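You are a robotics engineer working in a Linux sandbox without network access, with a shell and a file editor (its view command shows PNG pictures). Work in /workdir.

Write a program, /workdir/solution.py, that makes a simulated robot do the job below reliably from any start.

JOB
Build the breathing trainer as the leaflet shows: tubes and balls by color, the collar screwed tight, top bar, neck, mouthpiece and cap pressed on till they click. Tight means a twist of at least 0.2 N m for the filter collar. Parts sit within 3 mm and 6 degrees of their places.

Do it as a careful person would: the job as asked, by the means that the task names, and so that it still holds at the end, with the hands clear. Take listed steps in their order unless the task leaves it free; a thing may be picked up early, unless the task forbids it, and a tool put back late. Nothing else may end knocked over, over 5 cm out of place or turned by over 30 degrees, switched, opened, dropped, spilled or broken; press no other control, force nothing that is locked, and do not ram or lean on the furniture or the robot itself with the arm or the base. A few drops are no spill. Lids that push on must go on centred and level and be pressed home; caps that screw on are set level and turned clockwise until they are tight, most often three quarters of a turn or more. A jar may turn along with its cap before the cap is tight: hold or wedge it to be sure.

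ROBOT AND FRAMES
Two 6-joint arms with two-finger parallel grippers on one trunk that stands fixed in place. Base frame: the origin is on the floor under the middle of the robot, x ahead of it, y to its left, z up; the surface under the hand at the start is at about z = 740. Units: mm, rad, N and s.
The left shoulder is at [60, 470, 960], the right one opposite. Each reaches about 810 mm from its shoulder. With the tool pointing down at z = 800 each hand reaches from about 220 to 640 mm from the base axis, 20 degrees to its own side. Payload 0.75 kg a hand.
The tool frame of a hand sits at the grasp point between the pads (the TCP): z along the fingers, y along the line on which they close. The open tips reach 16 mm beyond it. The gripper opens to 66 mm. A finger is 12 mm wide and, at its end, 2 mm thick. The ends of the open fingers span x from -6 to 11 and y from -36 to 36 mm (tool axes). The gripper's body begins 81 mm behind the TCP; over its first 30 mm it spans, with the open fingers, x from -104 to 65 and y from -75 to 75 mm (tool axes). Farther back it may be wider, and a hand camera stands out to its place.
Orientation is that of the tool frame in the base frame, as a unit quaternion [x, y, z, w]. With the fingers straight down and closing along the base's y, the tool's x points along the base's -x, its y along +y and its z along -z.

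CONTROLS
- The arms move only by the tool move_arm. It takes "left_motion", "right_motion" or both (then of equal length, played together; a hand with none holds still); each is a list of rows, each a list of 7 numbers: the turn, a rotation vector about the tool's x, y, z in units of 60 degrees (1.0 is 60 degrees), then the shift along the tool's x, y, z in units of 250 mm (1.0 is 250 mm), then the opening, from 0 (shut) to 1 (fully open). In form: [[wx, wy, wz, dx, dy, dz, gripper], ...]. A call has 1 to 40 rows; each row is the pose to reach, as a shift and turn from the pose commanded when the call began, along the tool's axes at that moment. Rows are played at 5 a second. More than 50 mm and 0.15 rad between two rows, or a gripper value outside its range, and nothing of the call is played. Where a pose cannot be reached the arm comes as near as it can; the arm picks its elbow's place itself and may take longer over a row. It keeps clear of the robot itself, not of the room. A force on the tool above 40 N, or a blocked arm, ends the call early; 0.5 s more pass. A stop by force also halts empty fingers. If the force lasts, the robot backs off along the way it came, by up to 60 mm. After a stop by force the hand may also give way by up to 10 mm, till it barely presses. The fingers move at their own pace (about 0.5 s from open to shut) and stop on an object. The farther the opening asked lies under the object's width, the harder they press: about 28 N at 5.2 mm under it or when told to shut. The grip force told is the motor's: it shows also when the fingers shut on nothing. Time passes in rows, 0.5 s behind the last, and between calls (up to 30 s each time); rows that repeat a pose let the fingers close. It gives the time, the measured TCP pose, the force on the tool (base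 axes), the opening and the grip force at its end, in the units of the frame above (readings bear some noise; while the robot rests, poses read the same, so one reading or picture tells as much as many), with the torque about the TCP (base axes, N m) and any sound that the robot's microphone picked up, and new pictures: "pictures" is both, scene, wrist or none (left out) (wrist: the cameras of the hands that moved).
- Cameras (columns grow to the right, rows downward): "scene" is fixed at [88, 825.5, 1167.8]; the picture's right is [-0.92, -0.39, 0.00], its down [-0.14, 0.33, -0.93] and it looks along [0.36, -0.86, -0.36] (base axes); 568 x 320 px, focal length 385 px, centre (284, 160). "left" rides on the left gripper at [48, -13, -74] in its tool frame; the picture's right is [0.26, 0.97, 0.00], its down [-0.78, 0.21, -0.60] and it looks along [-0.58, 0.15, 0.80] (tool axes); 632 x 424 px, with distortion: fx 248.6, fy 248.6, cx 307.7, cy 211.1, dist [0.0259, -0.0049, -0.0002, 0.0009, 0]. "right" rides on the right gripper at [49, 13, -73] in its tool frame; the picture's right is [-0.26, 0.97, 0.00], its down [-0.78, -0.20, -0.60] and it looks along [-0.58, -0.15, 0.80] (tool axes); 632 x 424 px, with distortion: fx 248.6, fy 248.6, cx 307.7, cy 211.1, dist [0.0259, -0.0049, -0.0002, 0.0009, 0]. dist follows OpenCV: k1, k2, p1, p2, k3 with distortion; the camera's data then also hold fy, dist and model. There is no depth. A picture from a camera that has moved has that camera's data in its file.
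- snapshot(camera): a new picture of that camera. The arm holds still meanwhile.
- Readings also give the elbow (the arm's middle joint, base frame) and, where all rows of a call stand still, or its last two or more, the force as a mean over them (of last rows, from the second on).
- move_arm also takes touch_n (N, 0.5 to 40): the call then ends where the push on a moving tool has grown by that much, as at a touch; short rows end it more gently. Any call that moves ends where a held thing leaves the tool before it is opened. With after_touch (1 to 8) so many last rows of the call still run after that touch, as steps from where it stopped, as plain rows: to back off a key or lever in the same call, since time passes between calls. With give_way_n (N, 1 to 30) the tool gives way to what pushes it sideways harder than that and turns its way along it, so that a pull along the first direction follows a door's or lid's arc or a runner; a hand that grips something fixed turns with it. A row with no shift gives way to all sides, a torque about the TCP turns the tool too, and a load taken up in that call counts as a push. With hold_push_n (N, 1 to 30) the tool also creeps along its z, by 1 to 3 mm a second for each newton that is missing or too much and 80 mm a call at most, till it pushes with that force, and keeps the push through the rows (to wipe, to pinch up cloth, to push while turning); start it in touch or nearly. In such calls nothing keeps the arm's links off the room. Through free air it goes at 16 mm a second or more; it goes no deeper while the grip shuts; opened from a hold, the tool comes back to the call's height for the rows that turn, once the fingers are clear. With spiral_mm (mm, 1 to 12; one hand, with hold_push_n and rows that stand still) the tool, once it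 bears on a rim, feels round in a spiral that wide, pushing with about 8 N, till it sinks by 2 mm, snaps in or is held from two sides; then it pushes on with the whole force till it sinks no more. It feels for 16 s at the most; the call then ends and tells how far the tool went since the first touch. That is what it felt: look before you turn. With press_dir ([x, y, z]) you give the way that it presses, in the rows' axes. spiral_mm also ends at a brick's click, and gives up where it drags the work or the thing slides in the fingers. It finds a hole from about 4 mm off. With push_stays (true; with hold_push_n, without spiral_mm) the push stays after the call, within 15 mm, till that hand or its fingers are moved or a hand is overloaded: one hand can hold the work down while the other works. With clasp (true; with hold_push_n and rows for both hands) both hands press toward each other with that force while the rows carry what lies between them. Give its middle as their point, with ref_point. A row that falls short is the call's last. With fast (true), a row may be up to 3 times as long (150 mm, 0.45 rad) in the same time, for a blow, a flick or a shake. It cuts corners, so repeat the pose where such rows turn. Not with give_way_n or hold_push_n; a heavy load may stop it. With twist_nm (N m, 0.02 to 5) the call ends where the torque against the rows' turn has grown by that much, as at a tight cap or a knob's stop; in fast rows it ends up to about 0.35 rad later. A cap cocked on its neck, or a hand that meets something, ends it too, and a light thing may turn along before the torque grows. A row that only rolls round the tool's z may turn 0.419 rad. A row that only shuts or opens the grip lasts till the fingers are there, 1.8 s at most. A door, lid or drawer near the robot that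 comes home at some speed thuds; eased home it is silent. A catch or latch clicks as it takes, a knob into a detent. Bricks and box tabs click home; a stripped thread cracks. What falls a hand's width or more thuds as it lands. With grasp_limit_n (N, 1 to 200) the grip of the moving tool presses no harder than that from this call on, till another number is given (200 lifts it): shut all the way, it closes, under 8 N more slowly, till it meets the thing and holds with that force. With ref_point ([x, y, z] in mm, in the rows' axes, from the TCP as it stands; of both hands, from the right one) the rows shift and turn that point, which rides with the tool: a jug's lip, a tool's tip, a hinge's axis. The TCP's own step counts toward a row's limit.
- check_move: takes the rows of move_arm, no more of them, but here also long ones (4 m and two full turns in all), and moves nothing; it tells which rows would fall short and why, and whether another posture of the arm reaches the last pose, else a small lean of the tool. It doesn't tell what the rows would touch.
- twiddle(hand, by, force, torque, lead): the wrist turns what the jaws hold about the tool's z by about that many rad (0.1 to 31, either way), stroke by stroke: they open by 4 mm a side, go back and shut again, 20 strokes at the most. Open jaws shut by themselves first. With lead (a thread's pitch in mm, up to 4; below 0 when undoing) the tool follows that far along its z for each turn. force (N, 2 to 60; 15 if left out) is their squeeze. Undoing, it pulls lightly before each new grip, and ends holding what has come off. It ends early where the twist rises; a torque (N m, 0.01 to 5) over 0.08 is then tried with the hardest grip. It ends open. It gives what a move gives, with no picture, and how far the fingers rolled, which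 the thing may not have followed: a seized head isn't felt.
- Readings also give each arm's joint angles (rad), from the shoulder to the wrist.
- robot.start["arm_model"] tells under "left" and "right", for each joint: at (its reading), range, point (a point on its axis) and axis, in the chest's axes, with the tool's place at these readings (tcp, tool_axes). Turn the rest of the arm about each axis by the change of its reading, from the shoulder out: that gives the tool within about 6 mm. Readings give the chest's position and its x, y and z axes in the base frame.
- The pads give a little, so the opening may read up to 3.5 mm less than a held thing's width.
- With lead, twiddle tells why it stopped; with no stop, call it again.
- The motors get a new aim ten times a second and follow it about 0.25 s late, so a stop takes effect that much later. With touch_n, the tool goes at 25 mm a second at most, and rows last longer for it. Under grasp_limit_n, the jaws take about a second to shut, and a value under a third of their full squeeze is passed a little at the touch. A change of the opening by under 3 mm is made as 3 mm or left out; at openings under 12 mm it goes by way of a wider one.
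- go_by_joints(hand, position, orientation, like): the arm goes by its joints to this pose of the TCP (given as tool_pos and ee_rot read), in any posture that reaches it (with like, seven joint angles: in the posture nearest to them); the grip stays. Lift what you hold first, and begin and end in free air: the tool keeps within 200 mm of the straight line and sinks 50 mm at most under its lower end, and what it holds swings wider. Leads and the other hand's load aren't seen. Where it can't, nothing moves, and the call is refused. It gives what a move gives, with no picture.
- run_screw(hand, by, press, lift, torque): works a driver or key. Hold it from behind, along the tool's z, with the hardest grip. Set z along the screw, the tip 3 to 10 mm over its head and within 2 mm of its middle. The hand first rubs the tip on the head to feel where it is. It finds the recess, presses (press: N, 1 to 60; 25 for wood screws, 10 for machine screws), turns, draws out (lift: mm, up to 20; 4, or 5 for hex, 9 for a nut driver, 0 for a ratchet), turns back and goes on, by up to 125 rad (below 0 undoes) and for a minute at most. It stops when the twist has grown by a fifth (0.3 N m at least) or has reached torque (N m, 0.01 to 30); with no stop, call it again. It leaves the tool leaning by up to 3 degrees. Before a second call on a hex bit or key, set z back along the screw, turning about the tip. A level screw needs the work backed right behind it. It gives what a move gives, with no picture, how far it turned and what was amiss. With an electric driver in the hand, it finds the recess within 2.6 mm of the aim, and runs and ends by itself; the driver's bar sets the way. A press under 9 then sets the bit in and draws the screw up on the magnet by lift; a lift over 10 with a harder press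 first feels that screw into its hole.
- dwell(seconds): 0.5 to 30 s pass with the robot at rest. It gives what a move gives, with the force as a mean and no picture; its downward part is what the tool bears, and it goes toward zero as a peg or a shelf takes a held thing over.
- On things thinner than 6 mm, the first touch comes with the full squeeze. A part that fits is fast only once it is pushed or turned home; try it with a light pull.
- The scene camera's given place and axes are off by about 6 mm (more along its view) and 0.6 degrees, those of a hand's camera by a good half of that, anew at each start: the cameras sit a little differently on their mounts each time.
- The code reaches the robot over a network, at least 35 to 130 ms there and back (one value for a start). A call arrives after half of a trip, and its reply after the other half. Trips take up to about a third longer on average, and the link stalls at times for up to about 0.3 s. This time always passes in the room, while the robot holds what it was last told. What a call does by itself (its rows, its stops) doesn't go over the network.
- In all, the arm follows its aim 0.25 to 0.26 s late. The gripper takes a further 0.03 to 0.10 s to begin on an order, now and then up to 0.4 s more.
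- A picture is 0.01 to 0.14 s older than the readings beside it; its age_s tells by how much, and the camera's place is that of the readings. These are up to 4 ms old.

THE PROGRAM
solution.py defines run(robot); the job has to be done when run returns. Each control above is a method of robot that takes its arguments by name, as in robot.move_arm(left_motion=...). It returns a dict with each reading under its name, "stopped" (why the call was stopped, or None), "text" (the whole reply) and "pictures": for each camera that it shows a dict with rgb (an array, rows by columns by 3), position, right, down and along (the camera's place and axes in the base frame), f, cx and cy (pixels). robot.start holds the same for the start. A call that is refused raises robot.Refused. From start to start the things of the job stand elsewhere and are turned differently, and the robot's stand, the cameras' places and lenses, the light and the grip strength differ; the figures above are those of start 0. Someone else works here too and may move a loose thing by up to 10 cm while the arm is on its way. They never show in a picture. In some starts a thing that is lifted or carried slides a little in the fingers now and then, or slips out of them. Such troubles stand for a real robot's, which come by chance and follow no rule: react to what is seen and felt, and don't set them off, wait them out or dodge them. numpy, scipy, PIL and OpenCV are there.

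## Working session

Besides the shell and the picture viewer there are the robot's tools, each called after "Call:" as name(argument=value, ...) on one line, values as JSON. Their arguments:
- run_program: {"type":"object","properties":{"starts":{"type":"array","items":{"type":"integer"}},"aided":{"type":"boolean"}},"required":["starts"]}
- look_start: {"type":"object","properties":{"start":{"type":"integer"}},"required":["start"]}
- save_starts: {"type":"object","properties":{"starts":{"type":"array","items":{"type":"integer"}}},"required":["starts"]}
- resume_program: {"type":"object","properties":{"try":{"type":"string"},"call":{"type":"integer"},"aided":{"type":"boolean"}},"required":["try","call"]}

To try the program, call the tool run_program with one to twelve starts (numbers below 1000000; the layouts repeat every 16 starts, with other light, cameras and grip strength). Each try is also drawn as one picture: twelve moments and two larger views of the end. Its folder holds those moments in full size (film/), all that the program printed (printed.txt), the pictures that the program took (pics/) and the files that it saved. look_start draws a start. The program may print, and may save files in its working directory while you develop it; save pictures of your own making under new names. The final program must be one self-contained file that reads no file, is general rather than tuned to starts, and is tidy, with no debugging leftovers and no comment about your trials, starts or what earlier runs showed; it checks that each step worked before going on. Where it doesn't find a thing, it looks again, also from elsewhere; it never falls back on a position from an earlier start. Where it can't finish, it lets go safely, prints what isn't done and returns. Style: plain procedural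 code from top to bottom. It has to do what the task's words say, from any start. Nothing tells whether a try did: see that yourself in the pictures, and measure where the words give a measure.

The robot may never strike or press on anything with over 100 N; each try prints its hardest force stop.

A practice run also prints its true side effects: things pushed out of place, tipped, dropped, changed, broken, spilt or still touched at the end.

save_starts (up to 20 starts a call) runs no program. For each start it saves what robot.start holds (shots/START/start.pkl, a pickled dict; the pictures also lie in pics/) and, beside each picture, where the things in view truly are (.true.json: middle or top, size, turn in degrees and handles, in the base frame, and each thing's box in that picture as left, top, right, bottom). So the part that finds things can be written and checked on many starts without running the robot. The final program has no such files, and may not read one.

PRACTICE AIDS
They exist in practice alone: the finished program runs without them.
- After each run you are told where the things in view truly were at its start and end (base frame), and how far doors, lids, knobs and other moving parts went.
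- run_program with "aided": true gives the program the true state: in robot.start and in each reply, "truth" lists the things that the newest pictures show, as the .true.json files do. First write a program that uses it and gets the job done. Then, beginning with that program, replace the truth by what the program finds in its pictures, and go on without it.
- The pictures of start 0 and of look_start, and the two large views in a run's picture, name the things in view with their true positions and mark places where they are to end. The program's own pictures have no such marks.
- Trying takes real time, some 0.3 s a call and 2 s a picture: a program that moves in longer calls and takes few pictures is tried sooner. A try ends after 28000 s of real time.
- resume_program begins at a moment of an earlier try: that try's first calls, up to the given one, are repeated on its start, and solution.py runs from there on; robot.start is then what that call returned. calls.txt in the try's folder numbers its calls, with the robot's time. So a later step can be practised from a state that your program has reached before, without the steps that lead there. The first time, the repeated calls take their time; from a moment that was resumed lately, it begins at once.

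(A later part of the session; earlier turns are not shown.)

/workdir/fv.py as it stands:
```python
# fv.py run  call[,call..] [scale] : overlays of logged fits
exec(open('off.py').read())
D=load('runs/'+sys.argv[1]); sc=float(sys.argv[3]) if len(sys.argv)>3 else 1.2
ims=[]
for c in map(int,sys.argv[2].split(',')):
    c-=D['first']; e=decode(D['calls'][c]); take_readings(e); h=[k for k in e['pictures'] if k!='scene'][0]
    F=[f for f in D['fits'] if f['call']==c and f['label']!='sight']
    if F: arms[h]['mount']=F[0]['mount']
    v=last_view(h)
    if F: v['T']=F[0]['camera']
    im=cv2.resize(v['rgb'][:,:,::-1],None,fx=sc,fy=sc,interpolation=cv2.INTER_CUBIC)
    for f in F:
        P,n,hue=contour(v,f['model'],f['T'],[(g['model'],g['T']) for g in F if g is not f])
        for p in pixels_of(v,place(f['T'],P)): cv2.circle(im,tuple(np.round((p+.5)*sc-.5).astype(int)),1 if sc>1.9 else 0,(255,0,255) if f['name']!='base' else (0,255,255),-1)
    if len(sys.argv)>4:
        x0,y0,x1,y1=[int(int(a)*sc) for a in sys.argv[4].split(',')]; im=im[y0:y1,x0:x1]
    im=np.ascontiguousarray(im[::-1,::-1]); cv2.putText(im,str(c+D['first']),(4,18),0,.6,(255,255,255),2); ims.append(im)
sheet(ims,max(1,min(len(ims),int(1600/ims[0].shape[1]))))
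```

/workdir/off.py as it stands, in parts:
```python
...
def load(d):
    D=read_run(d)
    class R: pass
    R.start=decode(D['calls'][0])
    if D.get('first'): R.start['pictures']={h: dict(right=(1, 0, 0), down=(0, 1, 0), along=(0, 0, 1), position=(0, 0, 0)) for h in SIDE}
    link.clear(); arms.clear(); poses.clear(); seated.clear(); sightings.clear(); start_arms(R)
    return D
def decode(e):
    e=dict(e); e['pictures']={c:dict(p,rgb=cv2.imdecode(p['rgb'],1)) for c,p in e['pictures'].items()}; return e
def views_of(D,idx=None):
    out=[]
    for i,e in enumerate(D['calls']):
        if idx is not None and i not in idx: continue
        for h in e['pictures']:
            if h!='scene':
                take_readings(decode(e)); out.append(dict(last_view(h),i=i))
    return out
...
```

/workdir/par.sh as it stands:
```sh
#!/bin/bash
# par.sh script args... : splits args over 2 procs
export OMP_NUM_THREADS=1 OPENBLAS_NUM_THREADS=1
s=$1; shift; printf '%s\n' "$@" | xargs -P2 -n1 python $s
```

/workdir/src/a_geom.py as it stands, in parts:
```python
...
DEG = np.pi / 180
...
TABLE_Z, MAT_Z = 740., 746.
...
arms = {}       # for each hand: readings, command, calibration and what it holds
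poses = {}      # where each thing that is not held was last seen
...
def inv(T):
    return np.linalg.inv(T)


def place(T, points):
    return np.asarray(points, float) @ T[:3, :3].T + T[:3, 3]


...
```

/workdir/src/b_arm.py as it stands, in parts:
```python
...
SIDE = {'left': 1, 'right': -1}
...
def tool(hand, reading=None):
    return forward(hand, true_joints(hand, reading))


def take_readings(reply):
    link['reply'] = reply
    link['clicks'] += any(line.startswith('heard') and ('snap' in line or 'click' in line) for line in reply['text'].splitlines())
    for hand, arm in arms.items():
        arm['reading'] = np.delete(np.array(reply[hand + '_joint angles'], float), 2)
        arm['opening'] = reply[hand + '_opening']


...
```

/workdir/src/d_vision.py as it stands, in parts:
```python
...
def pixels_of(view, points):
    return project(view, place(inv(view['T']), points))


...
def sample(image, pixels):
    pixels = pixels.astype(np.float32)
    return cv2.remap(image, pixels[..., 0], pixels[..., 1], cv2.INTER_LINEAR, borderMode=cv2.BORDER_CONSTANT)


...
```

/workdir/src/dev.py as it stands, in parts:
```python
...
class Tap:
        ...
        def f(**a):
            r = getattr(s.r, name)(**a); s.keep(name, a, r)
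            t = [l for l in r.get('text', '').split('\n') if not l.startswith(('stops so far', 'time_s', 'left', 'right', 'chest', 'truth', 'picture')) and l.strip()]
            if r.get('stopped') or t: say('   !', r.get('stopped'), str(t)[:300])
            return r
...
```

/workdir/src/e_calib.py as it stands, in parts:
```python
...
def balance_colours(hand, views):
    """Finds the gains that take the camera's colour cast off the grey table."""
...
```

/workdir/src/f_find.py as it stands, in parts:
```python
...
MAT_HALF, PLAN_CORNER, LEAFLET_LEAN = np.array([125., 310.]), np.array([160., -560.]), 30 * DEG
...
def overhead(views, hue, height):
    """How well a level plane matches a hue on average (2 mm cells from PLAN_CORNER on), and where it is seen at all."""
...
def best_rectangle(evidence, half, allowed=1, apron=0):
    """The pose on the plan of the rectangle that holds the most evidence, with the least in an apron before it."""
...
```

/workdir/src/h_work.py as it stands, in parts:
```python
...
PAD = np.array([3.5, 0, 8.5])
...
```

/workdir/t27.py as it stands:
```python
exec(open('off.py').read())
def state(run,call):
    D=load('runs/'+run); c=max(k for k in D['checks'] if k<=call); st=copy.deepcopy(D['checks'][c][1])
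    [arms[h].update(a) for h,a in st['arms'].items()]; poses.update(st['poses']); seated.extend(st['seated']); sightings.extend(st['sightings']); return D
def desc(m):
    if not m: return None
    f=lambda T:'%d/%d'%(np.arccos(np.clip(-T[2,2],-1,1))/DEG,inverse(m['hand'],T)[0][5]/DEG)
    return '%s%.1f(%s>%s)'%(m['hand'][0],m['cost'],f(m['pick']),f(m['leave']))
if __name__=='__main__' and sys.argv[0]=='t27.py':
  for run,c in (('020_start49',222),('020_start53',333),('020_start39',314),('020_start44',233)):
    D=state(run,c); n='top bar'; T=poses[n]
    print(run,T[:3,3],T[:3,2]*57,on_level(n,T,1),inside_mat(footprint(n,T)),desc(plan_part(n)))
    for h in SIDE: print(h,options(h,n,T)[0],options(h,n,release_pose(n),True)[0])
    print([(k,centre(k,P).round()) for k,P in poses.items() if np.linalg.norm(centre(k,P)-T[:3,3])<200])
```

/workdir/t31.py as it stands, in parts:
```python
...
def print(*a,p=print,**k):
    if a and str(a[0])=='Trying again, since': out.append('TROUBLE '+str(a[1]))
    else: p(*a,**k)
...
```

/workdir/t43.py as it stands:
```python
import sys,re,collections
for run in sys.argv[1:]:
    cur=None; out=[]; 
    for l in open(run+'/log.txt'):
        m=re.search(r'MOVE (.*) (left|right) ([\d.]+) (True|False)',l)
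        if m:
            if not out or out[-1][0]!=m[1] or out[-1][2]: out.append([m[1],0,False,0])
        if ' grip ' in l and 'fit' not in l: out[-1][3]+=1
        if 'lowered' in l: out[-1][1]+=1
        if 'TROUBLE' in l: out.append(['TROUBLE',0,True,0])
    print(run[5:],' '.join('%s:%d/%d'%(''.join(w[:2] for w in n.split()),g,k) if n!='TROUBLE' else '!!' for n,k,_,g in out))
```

```bash
cd /workdir && python t43.py runs/023_* && cut -c1-210 runs/023_start86/log.txt | sed -n 18,110p
```

```text
023_start80 ba:1/0 yetu:1/1 grtu:1/1 retu:3/1 reba:1/1 yeba:1/1 grba:1/1 toba:1/1 fi:1/1 co:1/1 ne:1/0 !! ne:2/1 mo:3/1 ca:1/1
023_start82 ba:1/0 retu:2/1 yetu:1/1 grtu:1/2 reba:1/1 yeba:1/1 grba:1/1 toba:1/1 fi:1/1 co:2/1 ne:2/1 mo:3/1 ca:1/1
023_start85 toba:1/0 ba:1/0 yetu:1/1 grtu:1/1 retu:3/1 reba:1/1 yeba:1/1 grba:1/1 toba:1/2 fi:2/1 co:2/1 ne:3/1 mo:2/1 ca:1/1
023_start86 ba:1/0 !! ba:1/0 !! ba:1/0 !! ba:1/0 !! ba:1/0 !! ba:1/0 !!
023_start89 ba:1/0 yetu:1/1 grtu:1/1 retu:3/1 reba:1/1 yeba:1/1 grba:1/1 toba:1/1 fi:1/1 co:1/1 ne:2/1 mo:1/1 ca:1/1
023_start91 ba:1/0 retu:1/1 yetu:2/1 grtu:1/1 reba:1/1 yeba:1/1 grba:1/1 toba:1/1 fi:3/1 co:1/1 ne:1/1 mo:3/1 ca:1/1
023_start93 ba:1/0 retu:1/1 yetu:1/1 grtu:1/1 reba:1/1 yeba:1/1 grba:1/1 toba:1/1 fi:1/1 co:2/1 ne:3/1 mo:1/1 ca:1/1
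023_start94 toba:1/0 ba:1/0 retu:2/1 yetu:2/1 grtu:1/1 reba:1/1 yeba:1/1 grba:1/1 toba:1/1 fi:1/1 co:2/1 ne:2/1 mo:3/1 ca:1/1
[43]   fit sight base score 0.81 409 err [-0.7  2.6 -4. ] tilt 0 0
[43]   fit sight base score 0.75 321 err [-3.6 -1.3 -4.6] tilt 0 0
[43]   fit sight base score 0.75 397 err [-2.9 -0.2 -4.6] tilt 0 0
[43] found red tube 0.53 [61.6  7.  -8.6] False 77
[43] found yellow tube 0.75 [-3.9 -0.2 -5.8] True 0
[43] found green tube 0.69 [-3.6 -0.  -6.4] True 0
[43] found red ball 0.93 [-4.4 -1.2 -5. ] True 0
[43] found yellow ball 0.72 [-4.1 -0.6 -5.7] True 0
[43] found green ball 0.78 [-4.1 -1.2 -6.3] True 0
[43] found top bar 0.85 [-4.3 -0.7 -4.4] True 0
[43] found filter 0.64 [-4.1  0.4 -1.5] True 0
[43] found collar 0.79 [-4.3 -0.7 -5. ] True 0
[43] found neck 0.68 [-4.7 -0.5 -5.2] False 90
[43] found mouthpiece 0.82 [-4.4  0.2 -4.8] False 90
[43] found cap 0.68 [-3.7  0.3 -3.8] True 19
[43] CHECK surveyed real 564 cpu 117 MB 342 sim 107.8
[43] CHECK ['red tube', 'yellow tube', 'green tube'] 0 real 581 cpu 127 MB 342 sim 107.8
[43] MOVE base left 1234.53 False [785.3 504.3 746. ]
[45]   fit inspect base score 0.61 83 err [-3.8 -1.2 -1.8] tilt 2 0
[48]   fit at grip base score 0.71 98 err [-0.7  0.2 -2.5] tilt 2 0
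[48]      moved [ 2.5  0.7 -1.  -0.4  0.5 -0.4]
[51]   grip 17.6 32.8
[54]   fit held base score 0.51 25 err [-3.6  2.4 -4.2] tilt 2 1
[54]      slid [ 7.4  1.4 -7.2 -0.3  3.6  0.4] 17.6
[62]    ! stopped in row 3 (left hand): the force on the tool passed its limit at 40 N (the readings are from after the stop); the commanded pose is now the measured one ['stopped in row 3 (left hand): the forc
[62] TROUBLE the left arm was stopped: stopped in row 3 (left hand): the force on the tool passed its limit at 40 N (the readings are from after the stop); the commanded pose is now the measured one 
[66]   fit held base score 0.54 29 err [ -3.2   0.3 -14.2] tilt 5 6
[66]      slid [ 4.1  0.8 -4.3 -0.2  2.4  0.3] 17.6
[80]   fit sight base score 0.8 406 err [-3.3 -0.5 -4.6] tilt 0 0
[80]   fit sight base score 0.76 336 err [-2.8 -0.8 -4.2] tilt 0 0
[80]   fit sight base score 0.78 364 err [-4.3 -0.8 -6. ] tilt 0 0
[87]   fit sight base score 0.75 321 err [-3.4  0.1 -5.2] tilt 1 0
[87]   fit sight base score 0.7 301 err [-3.3 -0.1 -4.1] tilt 0 0
[87]   fit sight base score 0.76 323 err [-4.4 -0.7 -4.7] tilt 0 0
[94]   look for red tube left True 0.86 [638.6 157.9 756.9] [646.0, 156.0, 759.0]
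[100]   look for yellow tube left True 0.7 [520.2 135.5 792.2] [525.0, 136.0, 798.0]
[106]   look for green tube left True 0.63 [576.7 240.1 792.3] [581.0, 240.0, 798.0]
[106] CHECK ['red tube', 'yellow tube', 'green tube'] 0 real 904 cpu 140 MB 342 sim 265.2
[106] MOVE base left 1234.54 False [785.3 504.3 746. ]
[108]   fit inspect base score 0.65 83 err [-2.7 -0.4 -3. ] tilt 1 0
[111]   fit at grip base score 0.56 87 err [-3.2 -1.6 -4.3] tilt 0 0
[111]      moved [-0.  -0.9 -1.  -0.  -0.5  0.5]
[115]   grip 17.6 33.1
[118]   fit held base score 0.54 30 err [-7.1 -0.4 -0.2] tilt 5 2
[118]      slid [  8.   -0.1 -11.2   0.    7.1  -0. ] 17.6
[126]    ! stopped in row 3 (left hand): the force on the tool passed its limit at 40 N (the readings are from after the stop); the commanded pose is now the measured one ['stopped in row 3 (left hand): the for
[126] TROUBLE the left arm was stopped: stopped in row 3 (left hand): the force on the tool passed its limit at 40 N (the readings are from after the stop); the commanded pose is now the measured one 
[130]   fit held base score 0.6 28 err [ -6.3  -1.1 -14.1] tilt 4 4
[130]      slid [ 5.3  1.2 -5.9 -0.3  3.4  0.5] 17.6
[144]   fit sight base score 0.79 405 err [-4.6 -1.5 -5. ] tilt 0 0
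[144]   fit sight base score 0.75 327 err [-3.6 -1.4 -4.3] tilt 0 0
[144]   fit sight base score 0.76 399 err [-4.7 -1.5 -5.2] tilt 0 0
[151]   fit sight base score 0.76 330 err [-3.8 -0.7 -5.2] tilt 0 0
[151]   fit sight base score 0.69 298 err [-3.5 -1.2 -5.7] tilt 0 0
[151]   fit sight base score 0.78 333 err [-4.3  0.1 -3.8] tilt 0 0
[158]   look for red tube left True 0.8 [638.8 157.  755.9] [646.0, 156.0, 758.0]
[164]   look for yellow tube left True 0.68 [520.2 136.  792.5] [525.0, 136.0, 798.0]
[170]   look for green tube left True 0.6 [576.4 240.4 791.8] [581.0, 240.0, 798.0]
[170] CHECK ['red tube', 'yellow tube', 'green tube'] 0 real 1192 cpu 152 MB 342 sim 402.7
[170] MOVE base left 1234.55 False [785.3 504.3 746. ]
[172]   fit inspect base score 0.65 82 err [-2.6 -0.7 -4.2] tilt 1 0
[175]   fit at grip base score 0.53 54 err [-2.1 -0.6 -4. ] tilt 1 0
[175]      moved [ 0.4 -0.1  0.2 -0.1  0.1  0. ]
[177]   grip 17.6 32.8
[180]   fit held base score 0.5 28 err [-7.6  0.9 -1.3] tilt 6 2
[180]      slid [  9.9   0.2 -11.1  -0.    7.5   0.1] 17.6
[187]    ! stopped in row 3 (left hand): the force on the tool passed its limit at 40 N (the readings are from after the stop); the commanded pose is now the measured one ['stopped in row 3 (left hand): the for
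[187] TROUBLE the left arm was stopped: stopped in row 3 (left hand): the force on the tool passed its limit at 40 N (the readings are from after the stop); the commanded pose is now the measured one 
[191]   fit held base score 0.56 29 err [-7.4 -1.6 -6.7] tilt 9 5
[191]      slid [  8.7   0.3 -12.9  -0.    7.6   0.1] 17.6
[203]   fit sight base score 0.82 403 err [-3.4 -1.7 -4.2] tilt 0 0
[203]   fit sight base score 0.76 318 err [-3.4 -1.5 -4.3] tilt 0 0
[203]   fit sight base score 0.77 370 err [-3.8 -0.8 -6. ] tilt 0 0
[210]   fit sight base score 0.78 303 err [-3.6 -1.  -5.4] tilt 0 0
[210]   fit sight base score 0.71 294 err [-4.  -1.5 -5.8] tilt 0 0
[210]   fit sight base score 0.72 391 err [-2.4 -1.5 -5.6] tilt 0 0
[217]   look for red tube left True 0.81 [638.3 157.2 755.6] [646.0, 155.0, 758.0]
[223]   look for yellow tube left True 0.68 [520.4 135.9 792.6] [525.0, 136.0, 798.0]
[229]   look for green tube left True 0.63 [576.4 241.2 791.8] [581.0, 240.0, 798.0]
[229] CHECK ['red tube', 'yellow tube', 'green tube'] 0 real 1488 cpu 165 MB 342 sim 536.4
[229] MOVE base left 1234.54 False [785.3 504.3 746. ]
[231]   fit inspect base score 0.67 81 err [-2.8 -0.5 -5.3] tilt 1 0
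[234]   fit at grip base score 0.65 59 err [-2.8 -0.6 -4.1] tilt 1 0
[234]      moved [ 0.1 -0.1  1.3  0.  -0.1  0. ]
[235]   grip 17.6 32.8
[238]   fit held base score 0.57 37 err [-4.7  2.6 -3.6] tilt 2 1
[238]      slid [ 4.3  1.1 -5.3 -0.3  3.7  0.3] 17.6
[247]    ! stopped in row 3 (left hand): the force on the tool passed its limit at 40 N (the readings are from after the stop); the commanded pose is now the measured one ['stopped in row 3 (left hand): the for
[247] TROUBLE the left arm was stopped: stopped in row 3 (left hand): the force on the tool passed its limit at 40 N (the readings are from after the stop); the commanded pose is now the measured one 
[251]   fit held base score 0.68 28 err [ -5.4  -0.3 -18.6] tilt 4 4
[251]      slid [ 4.   0.8 -3.9 -0.2  2.4  0.3] 17.6
[266]   fit sight base score 0.8 397 err [-4.2 -0.1 -5.7] tilt 0 0
[266]   fit sight base score 0.76 325 err [-4.2 -0.5 -4.5] tilt 0 0
```

View /workdir/runs/023_start86/film.png

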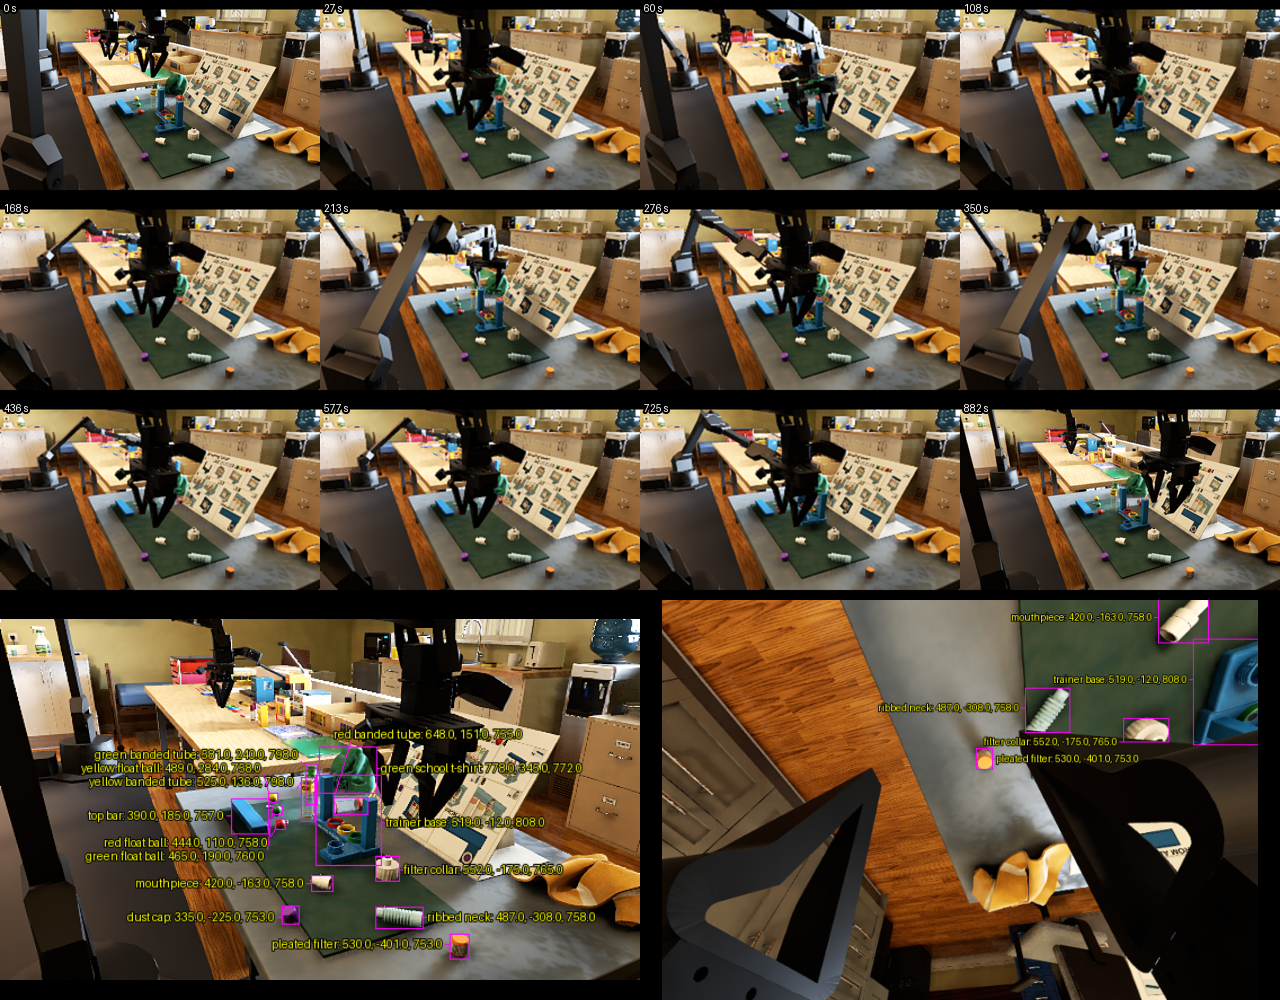

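```bash
cd /workdir && export OMP_NUM_THREADS=1 OPENBLAS_NUM_THREADS=1 && cat t33.py && cat > t45.py <<'EOF'
exec(open('t27.py').read().split("if __name__")[0])
run=sys.argv[1]; D=load('runs/'+run); c=min(D['checks']); state(run,c)
print('mat',poses['mat'][:3,3],np.arctan2(poses['mat'][1,0],poses['mat'][0,0])/DEG,'leaflet',poses['leaflet'][:3,3],'gains',[np.round(a['gains']*100) for a in arms.values()])
V=views_of(D,range(1,c+1))
match,seen,points=overhead(V,'mat',MAT_Z)
print(best_rectangle(np.clip(match - .4, -.3, .3) * seen, MAT_HALF))
tot=0;n=0
for v in V:
    px=pixels_of(v,points); f=sample(v['free'],px)*(place(inv(v['T']),points)[...,2]>30); tot=tot+sample(v['image'],px)*f[...,None]; n=n+f
im=np.uint8(np.clip(1.5*tot/np.maximum(n,.01)[...,None],0,255))[::-1,::-1,::-1]
m=cv2.cvtColor(np.uint8(match*255*seen)[::-1,::-1],cv2.COLOR_GRAY2BGR)
top=np.hstack([im,m]); 
small=np.hstack([cv2.resize(V[i]['rgb'][::-1,::-1,::-1],(280,188)) for i in (0,2,7,9)])
cv2.imwrite('v/a.png',np.vstack([top,small]))
for v in V:
    pts=np.array([[(x,y,MAT_Z) for x in range(370,580,10) for y in range(-300,270,10)]]); px=pixels_of(v,pts); ok=sample(v['free'],px)>.99
    if ok.sum()>50: print(v['hand'],np.median(sample(v['image'],px)[ok],0))
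EOF
python t45.py 023_start86 2>&1 | tail -32
```

```text
# replay the survey of a run from its logged views
exec(open('off.py').read())
run=sys.argv[1]; D=load('runs/'+run); t=time.time()
last=min(D['checks']) if D['checks'] else len(D['calls'])-1
idx=[(i,h) for i,e in enumerate(D['calls'][:last+1]) for h in e['pictures'] if h!='scene' and i>0]
for e in D['calls'][:last+1]:
    for o in e.get('truth') or []: DEV['truth'][o['name']]=o
def views_from(hand,stations):
    out=[]
    for s in stations:
        k=[x for x in idx if x[1]==hand]
        if not k: break
        idx.remove(k[0]); take_readings(decode(D['calls'][k[0][0]])); out.append(last_view(hand))
    return out
def park(h): pass
def viewpoints(h,p,n): return [0]*n
def look_for(n): print('   MISSING',n); return 0
def dev_fit(label,view,name,model,found): S.append(int(100*found['score']))
def say(*a):
    if a[0]=='found': F.append('%s %s%s'%(a[1].replace(' ',''),a[2] and int(a[2]*100),'' if len(a)<4 else (' ERR%s'%a[3] if np.linalg.norm(a[3])>10 or abs(a[3][2])>3 else '')+(' TILT' if a[4]!=(a[5]<45) and 'ball' not in a[1] else '')))
S=[];F=[]
try: survey()
except Trouble as e: print('TROUBLE',e)
print(run,int(time.time()-t),'s gains',[(arms[h]['gains']*100).round() for h in SIDE],'leaflet %.2f'%DEV.get('leaflet',0),poses['leaflet'][:2,3],DEV['truth'].get(TN['leaflet'],{}).get('centre'),'mat',poses['mat'][:2,3],DEV['truth']['trainer board']['centre'],'\n  ',S,'\n  ',', '.join(F),flush=True)
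pickle.dump(dict(poses),open('runs/'+run+'/found.pkl','wb'))
mat [858. 548. 740.] -14.0 leaflet [ 152.2 -558.1  740. ] gains [array([105.,  99.,  96.]), array([ 99.,  99., 103.])]
(np.float64(0.06630902596881533), array([[  1. ,   0.2,   0. , 858. ],
       [ -0.2,   1. ,   0. , 548. ],
       [  0. ,   0. ,   1. , 740. ],
       [  0. ,   0. ,   0. ,   1. ]]))
left [57.9 68.6 46.6]
left [54.9 78.7 74.9]
left [ 66.4 102.7 103.5]
left [54.9 65.4 46.3]
left [61.1 72.8 52.8]
left [47.7 60.8 41.6]
left [55.  63.9 44.6]
right [59.4 73.1 53.4]
right [55.3 71.2 51.2]
right [59.5 72.8 52. ]
right [57.7 70.8 53.7]
right [57.1 71.2 55.5]
right [59.  72.7 52.8]
right [55.6 67.4 49.4]
right [49.3 68.3 52.4]
right [55.5 72.3 54. ]
right [53.6 72.2 57.1]
left [52.  65.7 44. ]
left [50.5 61.8 43.3]
left [47.1 60.4 42.3]
```

View /workdir/v/a.png

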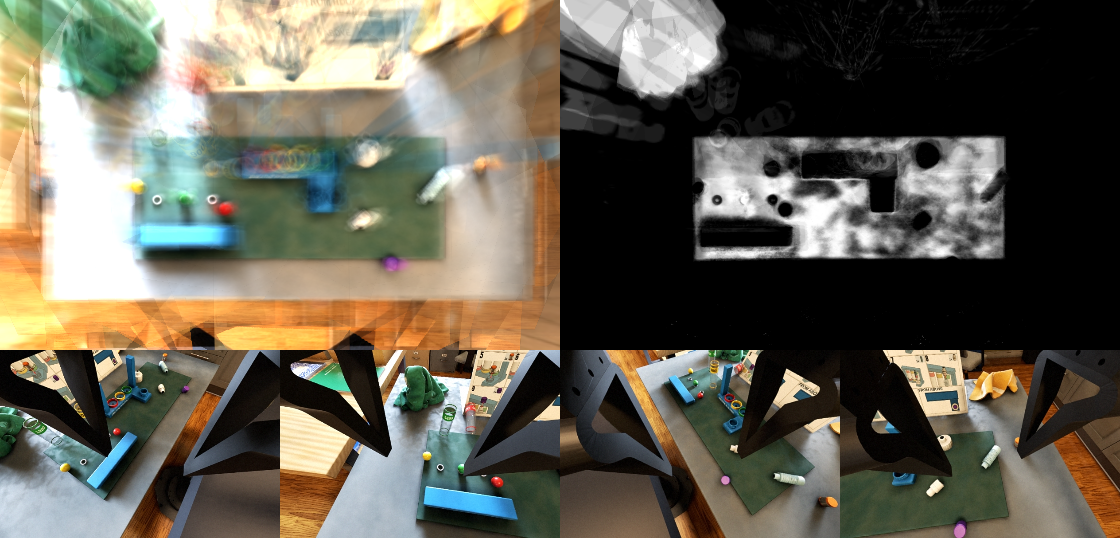

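```bash
cd /workdir && export OMP_NUM_THREADS=1 OPENBLAS_NUM_THREADS=1 && grep -n -B14 -A16 "TROUBLE" runs/023_start80/log.txt | cut -c1-170; grep -n "on seat\|look for" runs/023_start85/log.txt | cut -c1-150 | tail -22; cat > t46.py <<'EOF'
exec(open('t27.py').read().split("if __name__")[0])
run=sys.argv[1]; D=load('runs/'+run)
if D['checks'] and not D['first']:
    c=min(D['checks']); state(run,c)
    for h in SIDE:
        if 'gains' not in arms[h] or (arms[h]['gains']==1).all():
            arms[h]['gains']=np.ones(3); balance_colours(h,[v for v in views_of(D,range(1,min(c,30)+1)) if v['hand']==h][:7])
    V=views_of(D,range(1,min(c,45)+1))
    tr=[o for e in D['calls'][:c+1] for o in e.get('truth') or [] if o['name']=='trainer board'][0]
    pickle.dump(([{k:v[k] for k in ('T','f','fy','cx','cy','dist')}|dict(image=np.uint8(v['image']),free=np.uint8(v['free'])) for v in V],tr,poses['base']),open('/tmp/mat_%s.pkl'%run,'wb'))
EOF
./par.sh t46.py $(ls runs | grep -E "^(017|020|022|023)_") 2>&1 | tail -5; ls /tmp/mat_*.pkl | wc -l
```

```text
311-[443]    turn 26 [-0.4  0.1 -0.6 -0.5  0.1  1.6] [-0.02, 0.33, 0.28] 0.02 41.0 twist 0.4 z 53.29
312-[444]    turn 29 [-0.2  0.2 -0.7 -0.7 -0.5  2. ] [-0.03, 0.35, 0.4] 0.01 41.4 twist 0.35 z 53.18
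313-[445]    turn 32 [-0.6  0.4 -0.3 -0.8 -0.7  3. ] [-0.09, 0.26, 0.51] -0.02 41.4 twist 0.58 z 53.51
314-[446]    turn 35 [-0.7  0.9 -0.  -0.9 -0.8  3.4] [0.29, 0.06, 0.62] -0.1 41.4 twist 0.63 z 53.77
315-[447]    turn 37 [-0.9  0.6 -0.2 -1.  -0.9  3.9] [-0.01, 0.11, 0.67] -0.17 41.4 twist 0.78 z 53.54
316-[448]   collar ends [-2.9 -0.8  0.8]
317-[456]   fit assembly base score 0.67 490 err [-3.7  3.   0.7] tilt 0 0
318-[456]   truth [[358.0, -49.0, 789.0], 168.0, [770.0, 809.0]] -31.0
319-[456] CHECK ['neck'] 9 real 2320 cpu 224 MB 342 sim 927.2
320-[456] MOVE neck right 4.8 False [ 381. -233.  746.]
321-[458]   fit inspect neck score 0.72 99 err [-3.1  2.1  0.6] tilt 90 90
322-[469]   fit at grip neck score 0.65 94 err [-3.3  2.4  0.4] tilt 90 90
323-[469]      moved [-0.2  0.3 -0.1 -0.1 -0.1 -0. ]
324-[478]   grip 0.0 21.8
325:[478] TROUBLE the neck is not in the fingers 
326-[489]   fit sight base score 0.73 331 err [-3.5  3.1  0.7] tilt 0 0
327-[489]   fit sight base score 0.64 437 err [-3.   3.5 -0.1] tilt 0 0
328-[489]   fit sight base score 0.73 162 err [-4.1  2.8  0.8] tilt 0 0
329-[496]   fit sight base score 0.84 142 err [-3.6  2.5  1.3] tilt 0 0
330-[496]   fit sight base score 0.78 339 err [-3.4  2.7 -0.9] tilt 0 0
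331-[496]   fit sight base score 0.84 144 err [-3.6  2.9  0.5] tilt 0 0
332-[496]   on seat collar [92. 84. 85. 90.  0. 81.]
333-[496]   on seat top bar [86. 56. 88. 87. 80. 87.]
334-[496]   on seat green ball [48. 57.  8.  0. 10.  0.]
335-[496]   on seat yellow ball [41. 69.  0.  0. 54.  0.]
336-[496]   on seat red ball [53. 69. 10.  0. 62.  0.]
337-[496]   on seat red tube [52. 73.  0.  0. 67.  0.]
338-[496]   on seat green tube [59. 60. 87.  0. 59.  0.]
339-[496]   on seat yellow tube [63. 65.  0.  0. 56.  0.]
340-[496] CHECK ['neck'] 9 real 2439 cpu 235 MB 342 sim 1004.9
341-[503]   look for neck right True 0.85 [ 340.5 -238.   759.8] [343.0, -240.0, 758.0]
125:[178]   on seat red tube [55.]
183:[249]   on seat green ball [ 5.  0. 11. 47. 46. 64.]
184:[249]   on seat yellow ball [55.  0. 70. 65. 69. 69.]
185:[249]   on seat red ball [65.  0. 68. 68. 69. 39.]
186:[249]   on seat red tube [67. 73. 51. 75. 68. 52.]
187:[249]   on seat green tube [55. 44. 49. 54. 69. 61.]
188:[249]   on seat yellow tube [66. 64. 49. 80. 66. 56.]
254:[335]   on seat filter [59.]
447:[637]   on seat cap [91. 70. 92.  0. 77.  0.]
448:[637]   on seat mouthpiece [54. 60. 28.  0. 39.  0.]
449:[637]   on seat neck [31. 40. 36. 19. 53. 35.]
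450:[637]   on seat collar [93. 83. 92. 90. 96. 86.]
451:[637]   on seat top bar [82. 44. 96. 96. 71. 96.]
452:[637]   on seat green ball [43.  5.  0.  0.  0.  0.]
453:[643]   look for green ball left True 0.0 False [371.0, 9.0, 778.0]
454:[657]   look for green ball left False 0.0 False [371.0, 9.0, 778.0]
455:[672]   look for green ball right False 0.0 False [371.0, 9.0, 778.0]
456:[672]   on seat yellow ball [61. 58.  0.  0.  3.  0.]
457:[672]   on seat red ball [65. 68.  0.  0. 11.  0.]
458:[672]   on seat red tube [44. 68.  0.  0. 68.  0.]
459:[672]   on seat green tube [63. 67.  0.  0. 53.  0.]
460:[672]   on seat yellow tube [86. 55. 57.  0. 58.  0.]
    run=sys.argv[1]; D=load('runs/'+run)
                       ~~~~^^^^^^^^^^^^^
  File "<string>", line 8, in load
  File "<string>", line 4, in read_run
FileNotFoundError: [Errno 2] No such file or directory: 'runs/017_start22/dev.stream'
38
```

```bash
cd /workdir && export OMP_NUM_THREADS=1 OPENBLAS_NUM_THREADS=1 && cat > t47.py <<'EOF'
exec(open('t27.py').read().split("if __name__")[0])
run,h,a,b=sys.argv[1],sys.argv[2],int(sys.argv[3]),int(sys.argv[4]); D=state(run,a)
for c in range(a,b+1):
    e=D['calls'][c]; take_readings(decode(e)); T=tool(h); cm=D['calls'][c+1]['commands'][h]
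    print(c,'pad',place(T,PAD),'z',T[:3,2]*57,'q',arms[h]['reading']/DEG,'cmd-q',(cm-arms[h]['reading'])/DEG,'F',e[h+'_force'],e[h+'_opening'],e['time_s'])
EOF
python t47.py 023_start80 right 457 480 2>&1 | tail -26; python fv.py 023_start80 458,469 1.1; grep -A8 "^\[503\]" runs/023_start80/log.txt | cut -c1-150
```

```text
457 pad [ 304.7 -209.5  834.2] z [ 28.4 -28.5 -40.4] q [ 70.1  27.2 110.4 -45.8  70.  -41. ] cmd-q [ 0.2  4.2  0.3 -1.1 -4.   3.9] F [0.6, 0.2, 2.1] 38.5 938.7
458 pad [ 305.  -209.5  834. ] z [ 28.5 -28.5 -40.3] q [ 70.1  27.3 110.4 -45.9  70.  -41. ] cmd-q [ 0.2  4.2  0.3 -1.  -4.   3.9] F [0.5, 1.5, 2.1] 38.5 939.5
459 pad [ 302.  -210.4  838.5] z [ 29.  -28.6 -39.9] q [ 70.7  26.6 110.9 -46.1  70.7 -41.6] cmd-q [-0.   5.  -0.  -0.9 -4.5  4.7] F [-0.4, 0.8, 3.1] 38.5 941.3
460 pad [ 302.  -210.4  838.5] z [ 29.  -28.6 -39.9] q [ 70.7  26.6 110.9 -46.1  70.7 -41.6] cmd-q [-0.   5.  -0.  -0.9 -4.5  4.7] F [0.2, 0.5, 2.6] 38.5 942.0
461 pad [ 301.8 -210.7  838.3] z [ 29.  -28.6 -39.9] q [ 70.7  26.6 111.  -46.1  70.7 -41.6] cmd-q [-0.   5.  -0.1 -0.9 -4.5  4.7] F [0.1, 1.4, 2.0] 38.5 942.8
462 pad [ 301.8 -210.7  838.3] z [ 29.  -28.6 -39.9] q [ 70.7  26.6 111.  -46.1  70.7 -41.6] cmd-q [-0.   5.  -0.1 -0.9 -4.5  4.7] F [1.2, 0.4, 2.9] 38.5 943.5
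463 pad [ 301.8 -210.7  838.3] z [ 29.  -28.6 -39.9] q [ 70.7  26.6 111.  -46.1  70.7 -41.6] cmd-q [-0.   5.  -0.1 -0.9 -4.5  4.7] F [0.7, 1.3, 2.0] 38.5 944.3
464 pad [ 301.8 -210.9  837.7] z [ 29.  -28.7 -39.8] q [ 70.7  26.7 111.  -46.1  70.7 -41.6] cmd-q [-0.   4.9 -0.1 -0.9 -4.5  4.7] F [0.6, 0.8, 2.6] 38.5 945.1
465 pad [ 301.8 -210.9  837.7] z [ 29.  -28.7 -39.8] q [ 70.7  26.7 111.  -46.1  70.7 -41.6] cmd-q [-0.   4.9 -0.1 -0.9 -4.5  4.7] F [0.8, -0.5, 2.2] 38.5 945.9
466 pad [ 301.8 -210.9  837.7] z [ 29.  -28.7 -39.8] q [ 70.7  26.7 111.  -46.1  70.7 -41.6] cmd-q [-0.   4.9 -0.1 -0.9 -4.5  4.7] F [-0.3, 0.9, 3.0] 38.5 946.6
467 pad [ 301.5 -211.6  837.4] z [ 28.9 -28.8 -39.8] q [ 70.7  26.7 111.1 -46.1  70.7 -41.6] cmd-q [-0.   5.8 -0.2 -1.7 -5.4  5.6] F [-0.5, 0.4, 2.8] 38.5 947.4
468 pad [ 313.7 -227.1  832.2] z [ 29.3 -29.2 -39.3] q [ 68.4  26.6 113.4 -48.5  68.7 -41.7] cmd-q [-2.2  9.8 -0.4 -4.4 -9.1  8.8] F [-0.5, 1.9, 2.5] 38.5 949.1
469 pad [ 314.3 -227.9  831.9] z [ 29.3 -29.2 -39.2] q [ 68.3  26.6 113.5 -48.6  68.6 -41.7] cmd-q [-1.2  8.9 -0.3 -3.4 -8.1  7.9] F [-0.5, 1.2, 2.2] 38.5 949.9
470 pad [ 319.8 -232.3  822. ] z [ 28.8 -29.6 -39.3] q [ 67.1  28.  113.5 -49.1  67.3 -40.9] cmd-q [-0.4  7.5 -0.4 -2.9 -6.7  7.2] F [0.9, 2.3, -1.4] 38.5 951.1
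471 pad [ 323.4 -231.   817.2] z [ 29.3 -29.  -39.4] q [ 66.8  28.7 113.5 -50.1  66.2 -40.2] cmd-q [-0.3  6.8 -0.4 -2.  -5.6  6.5] F [-0.2, -0.5, -0.8] 38.5 952.3
472 pad [ 326.3 -232.2  810.4] z [ 29.4 -29.  -39.3] q [ 66.4  29.8 113.5 -50.9  65.3 -39.2] cmd-q [-0.   5.8 -0.4 -1.2 -4.7  5.5] F [-1.5, -1.2, -0.6] 38.5 953.5
473 pad [ 327.6 -229.2  804.9] z [ 29.7 -28.4 -39.5] q [ 66.4  30.6 113.3 -51.4  64.3 -38.7] cmd-q [-0.   4.9 -0.3 -0.8 -3.7  5. ] F [-0.4, -0.1, -1.1] 38.5 954.6
474 pad [ 329.5 -227.5  798.9] z [ 30.1 -27.7 -39.7] q [ 66.3  31.4 113.3 -52.2  63.1 -37.6] cmd-q [ 0.   4.1 -0.2 -0.4 -2.5  3.9] F [0.0, -1.3, -1.3] 38.5 955.8
475 pad [ 330.5 -225.1  793.3] z [ 30.4 -27.  -40. ] q [ 66.3  32.1 113.3 -52.9  61.9 -36.5] cmd-q [ 0.   3.5 -0.2 -0.  -1.3  2.8] F [0.0, 1.2, 0.5] 38.5 957.0
476 pad [ 329.5 -224.7  787. ] z [ 30.1 -26.9 -40.3] q [ 66.3  32.9 113.2 -52.8  61.1 -35.8] cmd-q [ 0.   2.7 -0.2 -0.1 -0.8  2.1] F [-0.8, -2.3, 0.5] 38.5 958.1
477 pad [ 328.2 -226.4  779.7] z [ 29.8 -27.2 -40.3] q [ 66.3  34.  113.2 -52.9  60.6 -34.7] cmd-q [ 0.   2.5 -0.3 -0.1 -0.9  1.9] F [0.7, 1.3, -0.7] 38.5 959.5
478 pad [ 328.2 -226.4  780.2] z [ 29.8 -27.2 -40.3] q [ 66.3  33.9 113.2 -52.9  60.7 -34.7] cmd-q [ 0.   2.5 -0.3 -0.1 -1.   1.9] F [1.1, 0.1, -1.4] 0.0 961.1
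479 pad [ 328.2 -226.4  780.2] z [ 29.8 -27.2 -40.3] q [ 66.3  33.9 113.2 -52.9  60.7 -34.6] cmd-q [ 0.   2.5 -0.3 -0.1 -1.   1.8] F [0.2, 0.8, -0.7] 0.0 962.2
480 pad [ 331.  -220.9  797.3] z [ 30.6 -26.1 -40.4] q [ 66.4  31.3 113.2 -52.8  61.5 -36.4] cmd-q [-0.1  1.6 -0.  -0.1 -0.8  1.8] F [1.2, 3.4, -6.1] 0.0 963.4
[503]   look for neck right True 0.85 [ 340.5 -238.   759.8] [343.0, -240.0, 758.0]
[503] MOVE neck right 4.75 False [ 381. -233.  746.]
[506]   fit inspect neck score 0.74 101 err [-2.6  2.5  0.7] tilt 90 90
[517]   fit at grip neck score 0.51 118 err [-3.6  1.6  0.2] tilt 90 90
[517]      moved [-0.9 -0.8 -0.5 -0.  -0.   0.4]
[526]   grip 22.7 31.9
[529]   fit held neck score 0.51 128 err [-1.1  1.4  2.3] tilt 3 1
[529]      slid [-0.4 -0.2 -0.9  0.2 -3.8 -0.2] 22.7
[533] CHECK ['neck'] 9 real 2548 cpu 244 MB 342 sim 1081.3
[533] MOVE neck right 0.01 True [355.9 -46.5 795.1]
```

View /workdir/v/a.png

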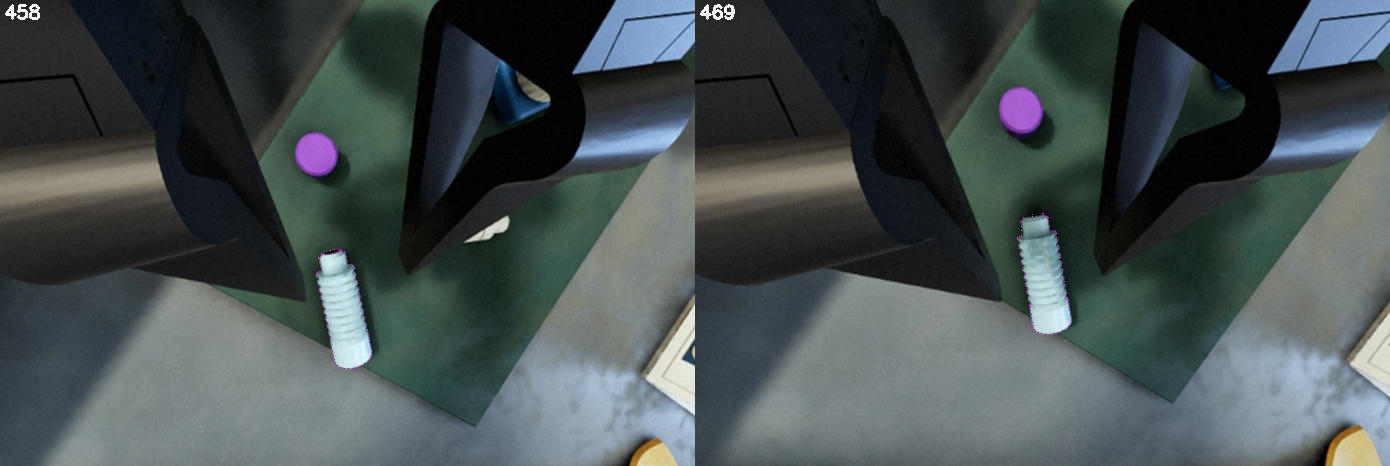

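```bash
cd /workdir && export OMP_NUM_THREADS=1 OPENBLAS_NUM_THREADS=1; python - <<'EOF' 2>&1 | tail -70
exec(open('t27.py').read().split("if __name__")[0])
D=state('023_start80',457)
for c in (457,460,468,472): print(c,[l[:200] for l in D['calls'][c]['text'].split('\n') if l.strip() and not l.startswith(('left','truth','chest'))],'\n')
h='right'
for c in range(505,527):
    e=D['calls'][c]; take_readings(decode(e)); T=tool(h); cm=D['calls'][c+1]['commands'][h]
    print(c,'pad',place(T,PAD),'wrist',place(T,(0,0,-200)),'cmd-q',(cm-arms[h]['reading'])/DEG)
EOF
```

```text
457 ['time_s: 938.7', 'right_tool_pos: [303.0, -194.2, 839.3]', 'right_ee_rot: [0.86, -0.328, 0.368, 0.131]', 'right_force: [0.6, 0.2, 2.1]', 'right_ft_torque: [-0.14, 0.02, -0.12]', 'right_opening: 38.5', 'right_finger_force: 0.0', 'right_joint angles: [1.223, 0.475, 0.0, 1.927, -0.799, 1.222, -0.716]', 'right_elbow: [125.0, -291.1, 1198.9]', "right hand out of reach, approached as far as the arm can: row 21 (row 21: the arm would meet the robot's body; short by 18.0 mm and 0.0 rad)", "right joints allow a turn about the tool's z of: [3.665, 0.0]"] 

460 ['time_s: 942.0', 'right_tool_pos: [300.1, -196.1, 843.2]', 'right_ee_rot: [0.861, -0.319, 0.373, 0.135]', 'right_force: [0.2, 0.5, 2.6]', 'right_ft_torque: [-0.13, 0.03, -0.14]', 'right_opening: 38.5', 'right_finger_force: 0.0', 'right_joint angles: [1.234, 0.464, 0.0, 1.936, -0.805, 1.234, -0.726]', 'right_elbow: [122.0, -292.9, 1201.9]', "right hand out of reach, approached as far as the arm can: row 1 (row 1: the arm would meet the robot's body; short by 12.0 mm and 0.017 rad)", "right joints allow a turn about the tool's z of: [3.665, -2.269]"] 

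468 ['time_s: 949.1', 'right_tool_pos: [311.8, -212.1, 836.8]', 'right_ee_rot: [0.861, -0.31, 0.377, 0.143]', 'right_force: [-0.5, 1.9, 2.5]', 'right_ft_torque: [-0.1, 0.01, -0.16]', 'right_opening: 38.5', 'right_finger_force: 0.0', 'right_joint angles: [1.194, 0.464, 0.0, 1.979, -0.846, 1.199, -0.728]', 'right_elbow: [129.1, -296.1, 1202.0]', "right hand out of reach, approached as far as the arm can: row 6 (row 6: the arm would meet the robot's body; short by 4.0 mm and 0.0 rad)", "right joints allow a turn about the tool's z of: [3.665, 0.0]"] 

472 ['time_s: 953.5', 'right_tool_pos: [324.2, -216.6, 814.9]', 'right_ee_rot: [0.861, -0.314, 0.377, 0.138]', 'right_force: [-1.5, -1.2, -0.6]', 'right_ft_torque: [0.06, -0.01, 0.07]', 'right_opening: 38.5', 'right_finger_force: 0.0', 'right_joint angles: [1.159, 0.52, 0.0, 1.981, -0.888, 1.14, -0.684]', 'right_elbow: [140.0, -286.0, 1191.0]', "right joints allow a turn about the tool's z of: [3.665, -0.175]"] 

505 pad [ 311.4 -204.8  832.3] wrist [ 205.2 -100.3  978.1] cmd-q [ 0.3  3.6  0.3 -0.7 -3.4  3.3]
506 pad [ 311.6 -204.4  832.1] wrist [ 205.2 -100.3  978.1] cmd-q [ 0.3  3.6  0.3 -0.7 -3.3  3.3]
507 pad [ 310.9 -205.8  832.6] wrist [202.7 -99.2 975.3] cmd-q [ 0.3  4.2 -0.1 -0.6 -3.3  4.2]
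508 pad [ 310.9 -205.8  832.6] wrist [202.7 -99.2 975.3] cmd-q [ 0.3  4.2 -0.1 -0.6 -3.3  4.2]
509 pad [ 310.9 -205.8  832.6] wrist [202.7 -99.2 975.3] cmd-q [ 0.3  4.2 -0.1 -0.6 -3.3  4.2]
510 pad [ 310.9 -205.8  832.6] wrist [202.7 -99.2 975.3] cmd-q [ 0.3  4.2 -0.1 -0.6 -3.3  4.2]
511 pad [ 311.  -205.5  832.4] wrist [202.7 -99.2 975.3] cmd-q [ 0.3  4.2 -0.1 -0.6 -3.2  4.2]
512 pad [ 310.9 -205.7  831.7] wrist [202.7 -99.1 974.5] cmd-q [ 0.3  4.  -0.1 -0.6 -3.2  4.2]
513 pad [ 310.9 -205.7  831.7] wrist [202.7 -99.1 974.5] cmd-q [ 0.3  4.  -0.1 -0.6 -3.2  4.2]
514 pad [ 311.1 -205.   832. ] wrist [202.8 -98.7 975. ] cmd-q [ 0.3  4.  -0.1 -0.6 -3.2  4.2]
515 pad [ 310.6 -204.5  832. ] wrist [202.1 -98.4 975. ] cmd-q [ 0.4  4.9 -0.1 -1.  -4.1  5.1]
516 pad [ 334.8 -227.1  796.7] wrist [ 226.7 -120.6  939.7] cmd-q [ 0.6  4.7 -0.5 -1.5 -3.3  5.3]
517 pad [ 334.8 -227.1  796.7] wrist [ 226.7 -120.6  939.7] cmd-q [ 0.3  3.8 -0.5 -0.7 -2.4  4.4]
518 pad [ 332.5 -226.4  790.4] wrist [ 221.9 -121.9  933. ] cmd-q [ 0.1  3.  -0.4 -0.4 -1.7  3.8]
519 pad [ 333.4 -222.9  782.7] wrist [ 222.4 -120.7  926.6] cmd-q [ 0.1  1.9 -0.1 -0.2 -0.8  2.5]
520 pad [ 331.7 -222.2  778.5] wrist [ 220.4 -120.4  922.6] cmd-q [-0.1  1.3 -0.2 -0.1 -0.6  1.6]
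521 pad [ 331.2 -223.3  772.2] wrist [ 220.5 -121.2  916.4] cmd-q [-0.   0.4 -0.2  0.  -0.2  1. ]
522 pad [ 329.7 -225.3  766.3] wrist [ 220.2 -121.7  910.4] cmd-q [-0.  -0.2 -0.1 -0.  -0.1  0.4]
523 pad [ 329.3 -225.2  763.2] wrist [ 220.3 -121.6  907.6] cmd-q [-0.  -0.5 -0.1 -0.   0.   0.2]
524 pad [ 329.2 -227.1  760.8] wrist [ 220.1 -122.1  904.2] cmd-q [-0.  -0.8 -0.1  0.1 -0.1  0.1]
525 pad [ 328.  -228.   759.1] wrist [ 220.2 -121.9  902.6] cmd-q [-0.  -0.9  0.  -0.3 -0.2  0.2]
526 pad [ 328.  -228.   759.1] wrist [ 220.2 -121.9  902.6] cmd-q [-0.  -0.9  0.  -0.3 -0.2  0.2]
```

```bash
cd /workdir && sed -n 1,60p runs/023_start80/calls.txt | cut -c1-160 | tail -3; sed -n 456,470p runs/023_start80/calls.txt | cut -c1-220
```

```text
58 173.8 s move_arm
59 175.6 s move_arm
60 177.1 s move_arm
456 927.2 s move_arm
457 938.7 s move_arm
458 939.5 s move_arm
459 941.3 s move_arm
460 942.0 s move_arm
461 942.8 s move_arm
462 943.5 s move_arm
463 944.3 s move_arm
464 945.1 s move_arm
465 945.9 s move_arm
466 946.6 s move_arm
467 947.4 s move_arm
468 949.1 s move_arm
469 949.9 s move_arm
470 951.1 s move_arm
```

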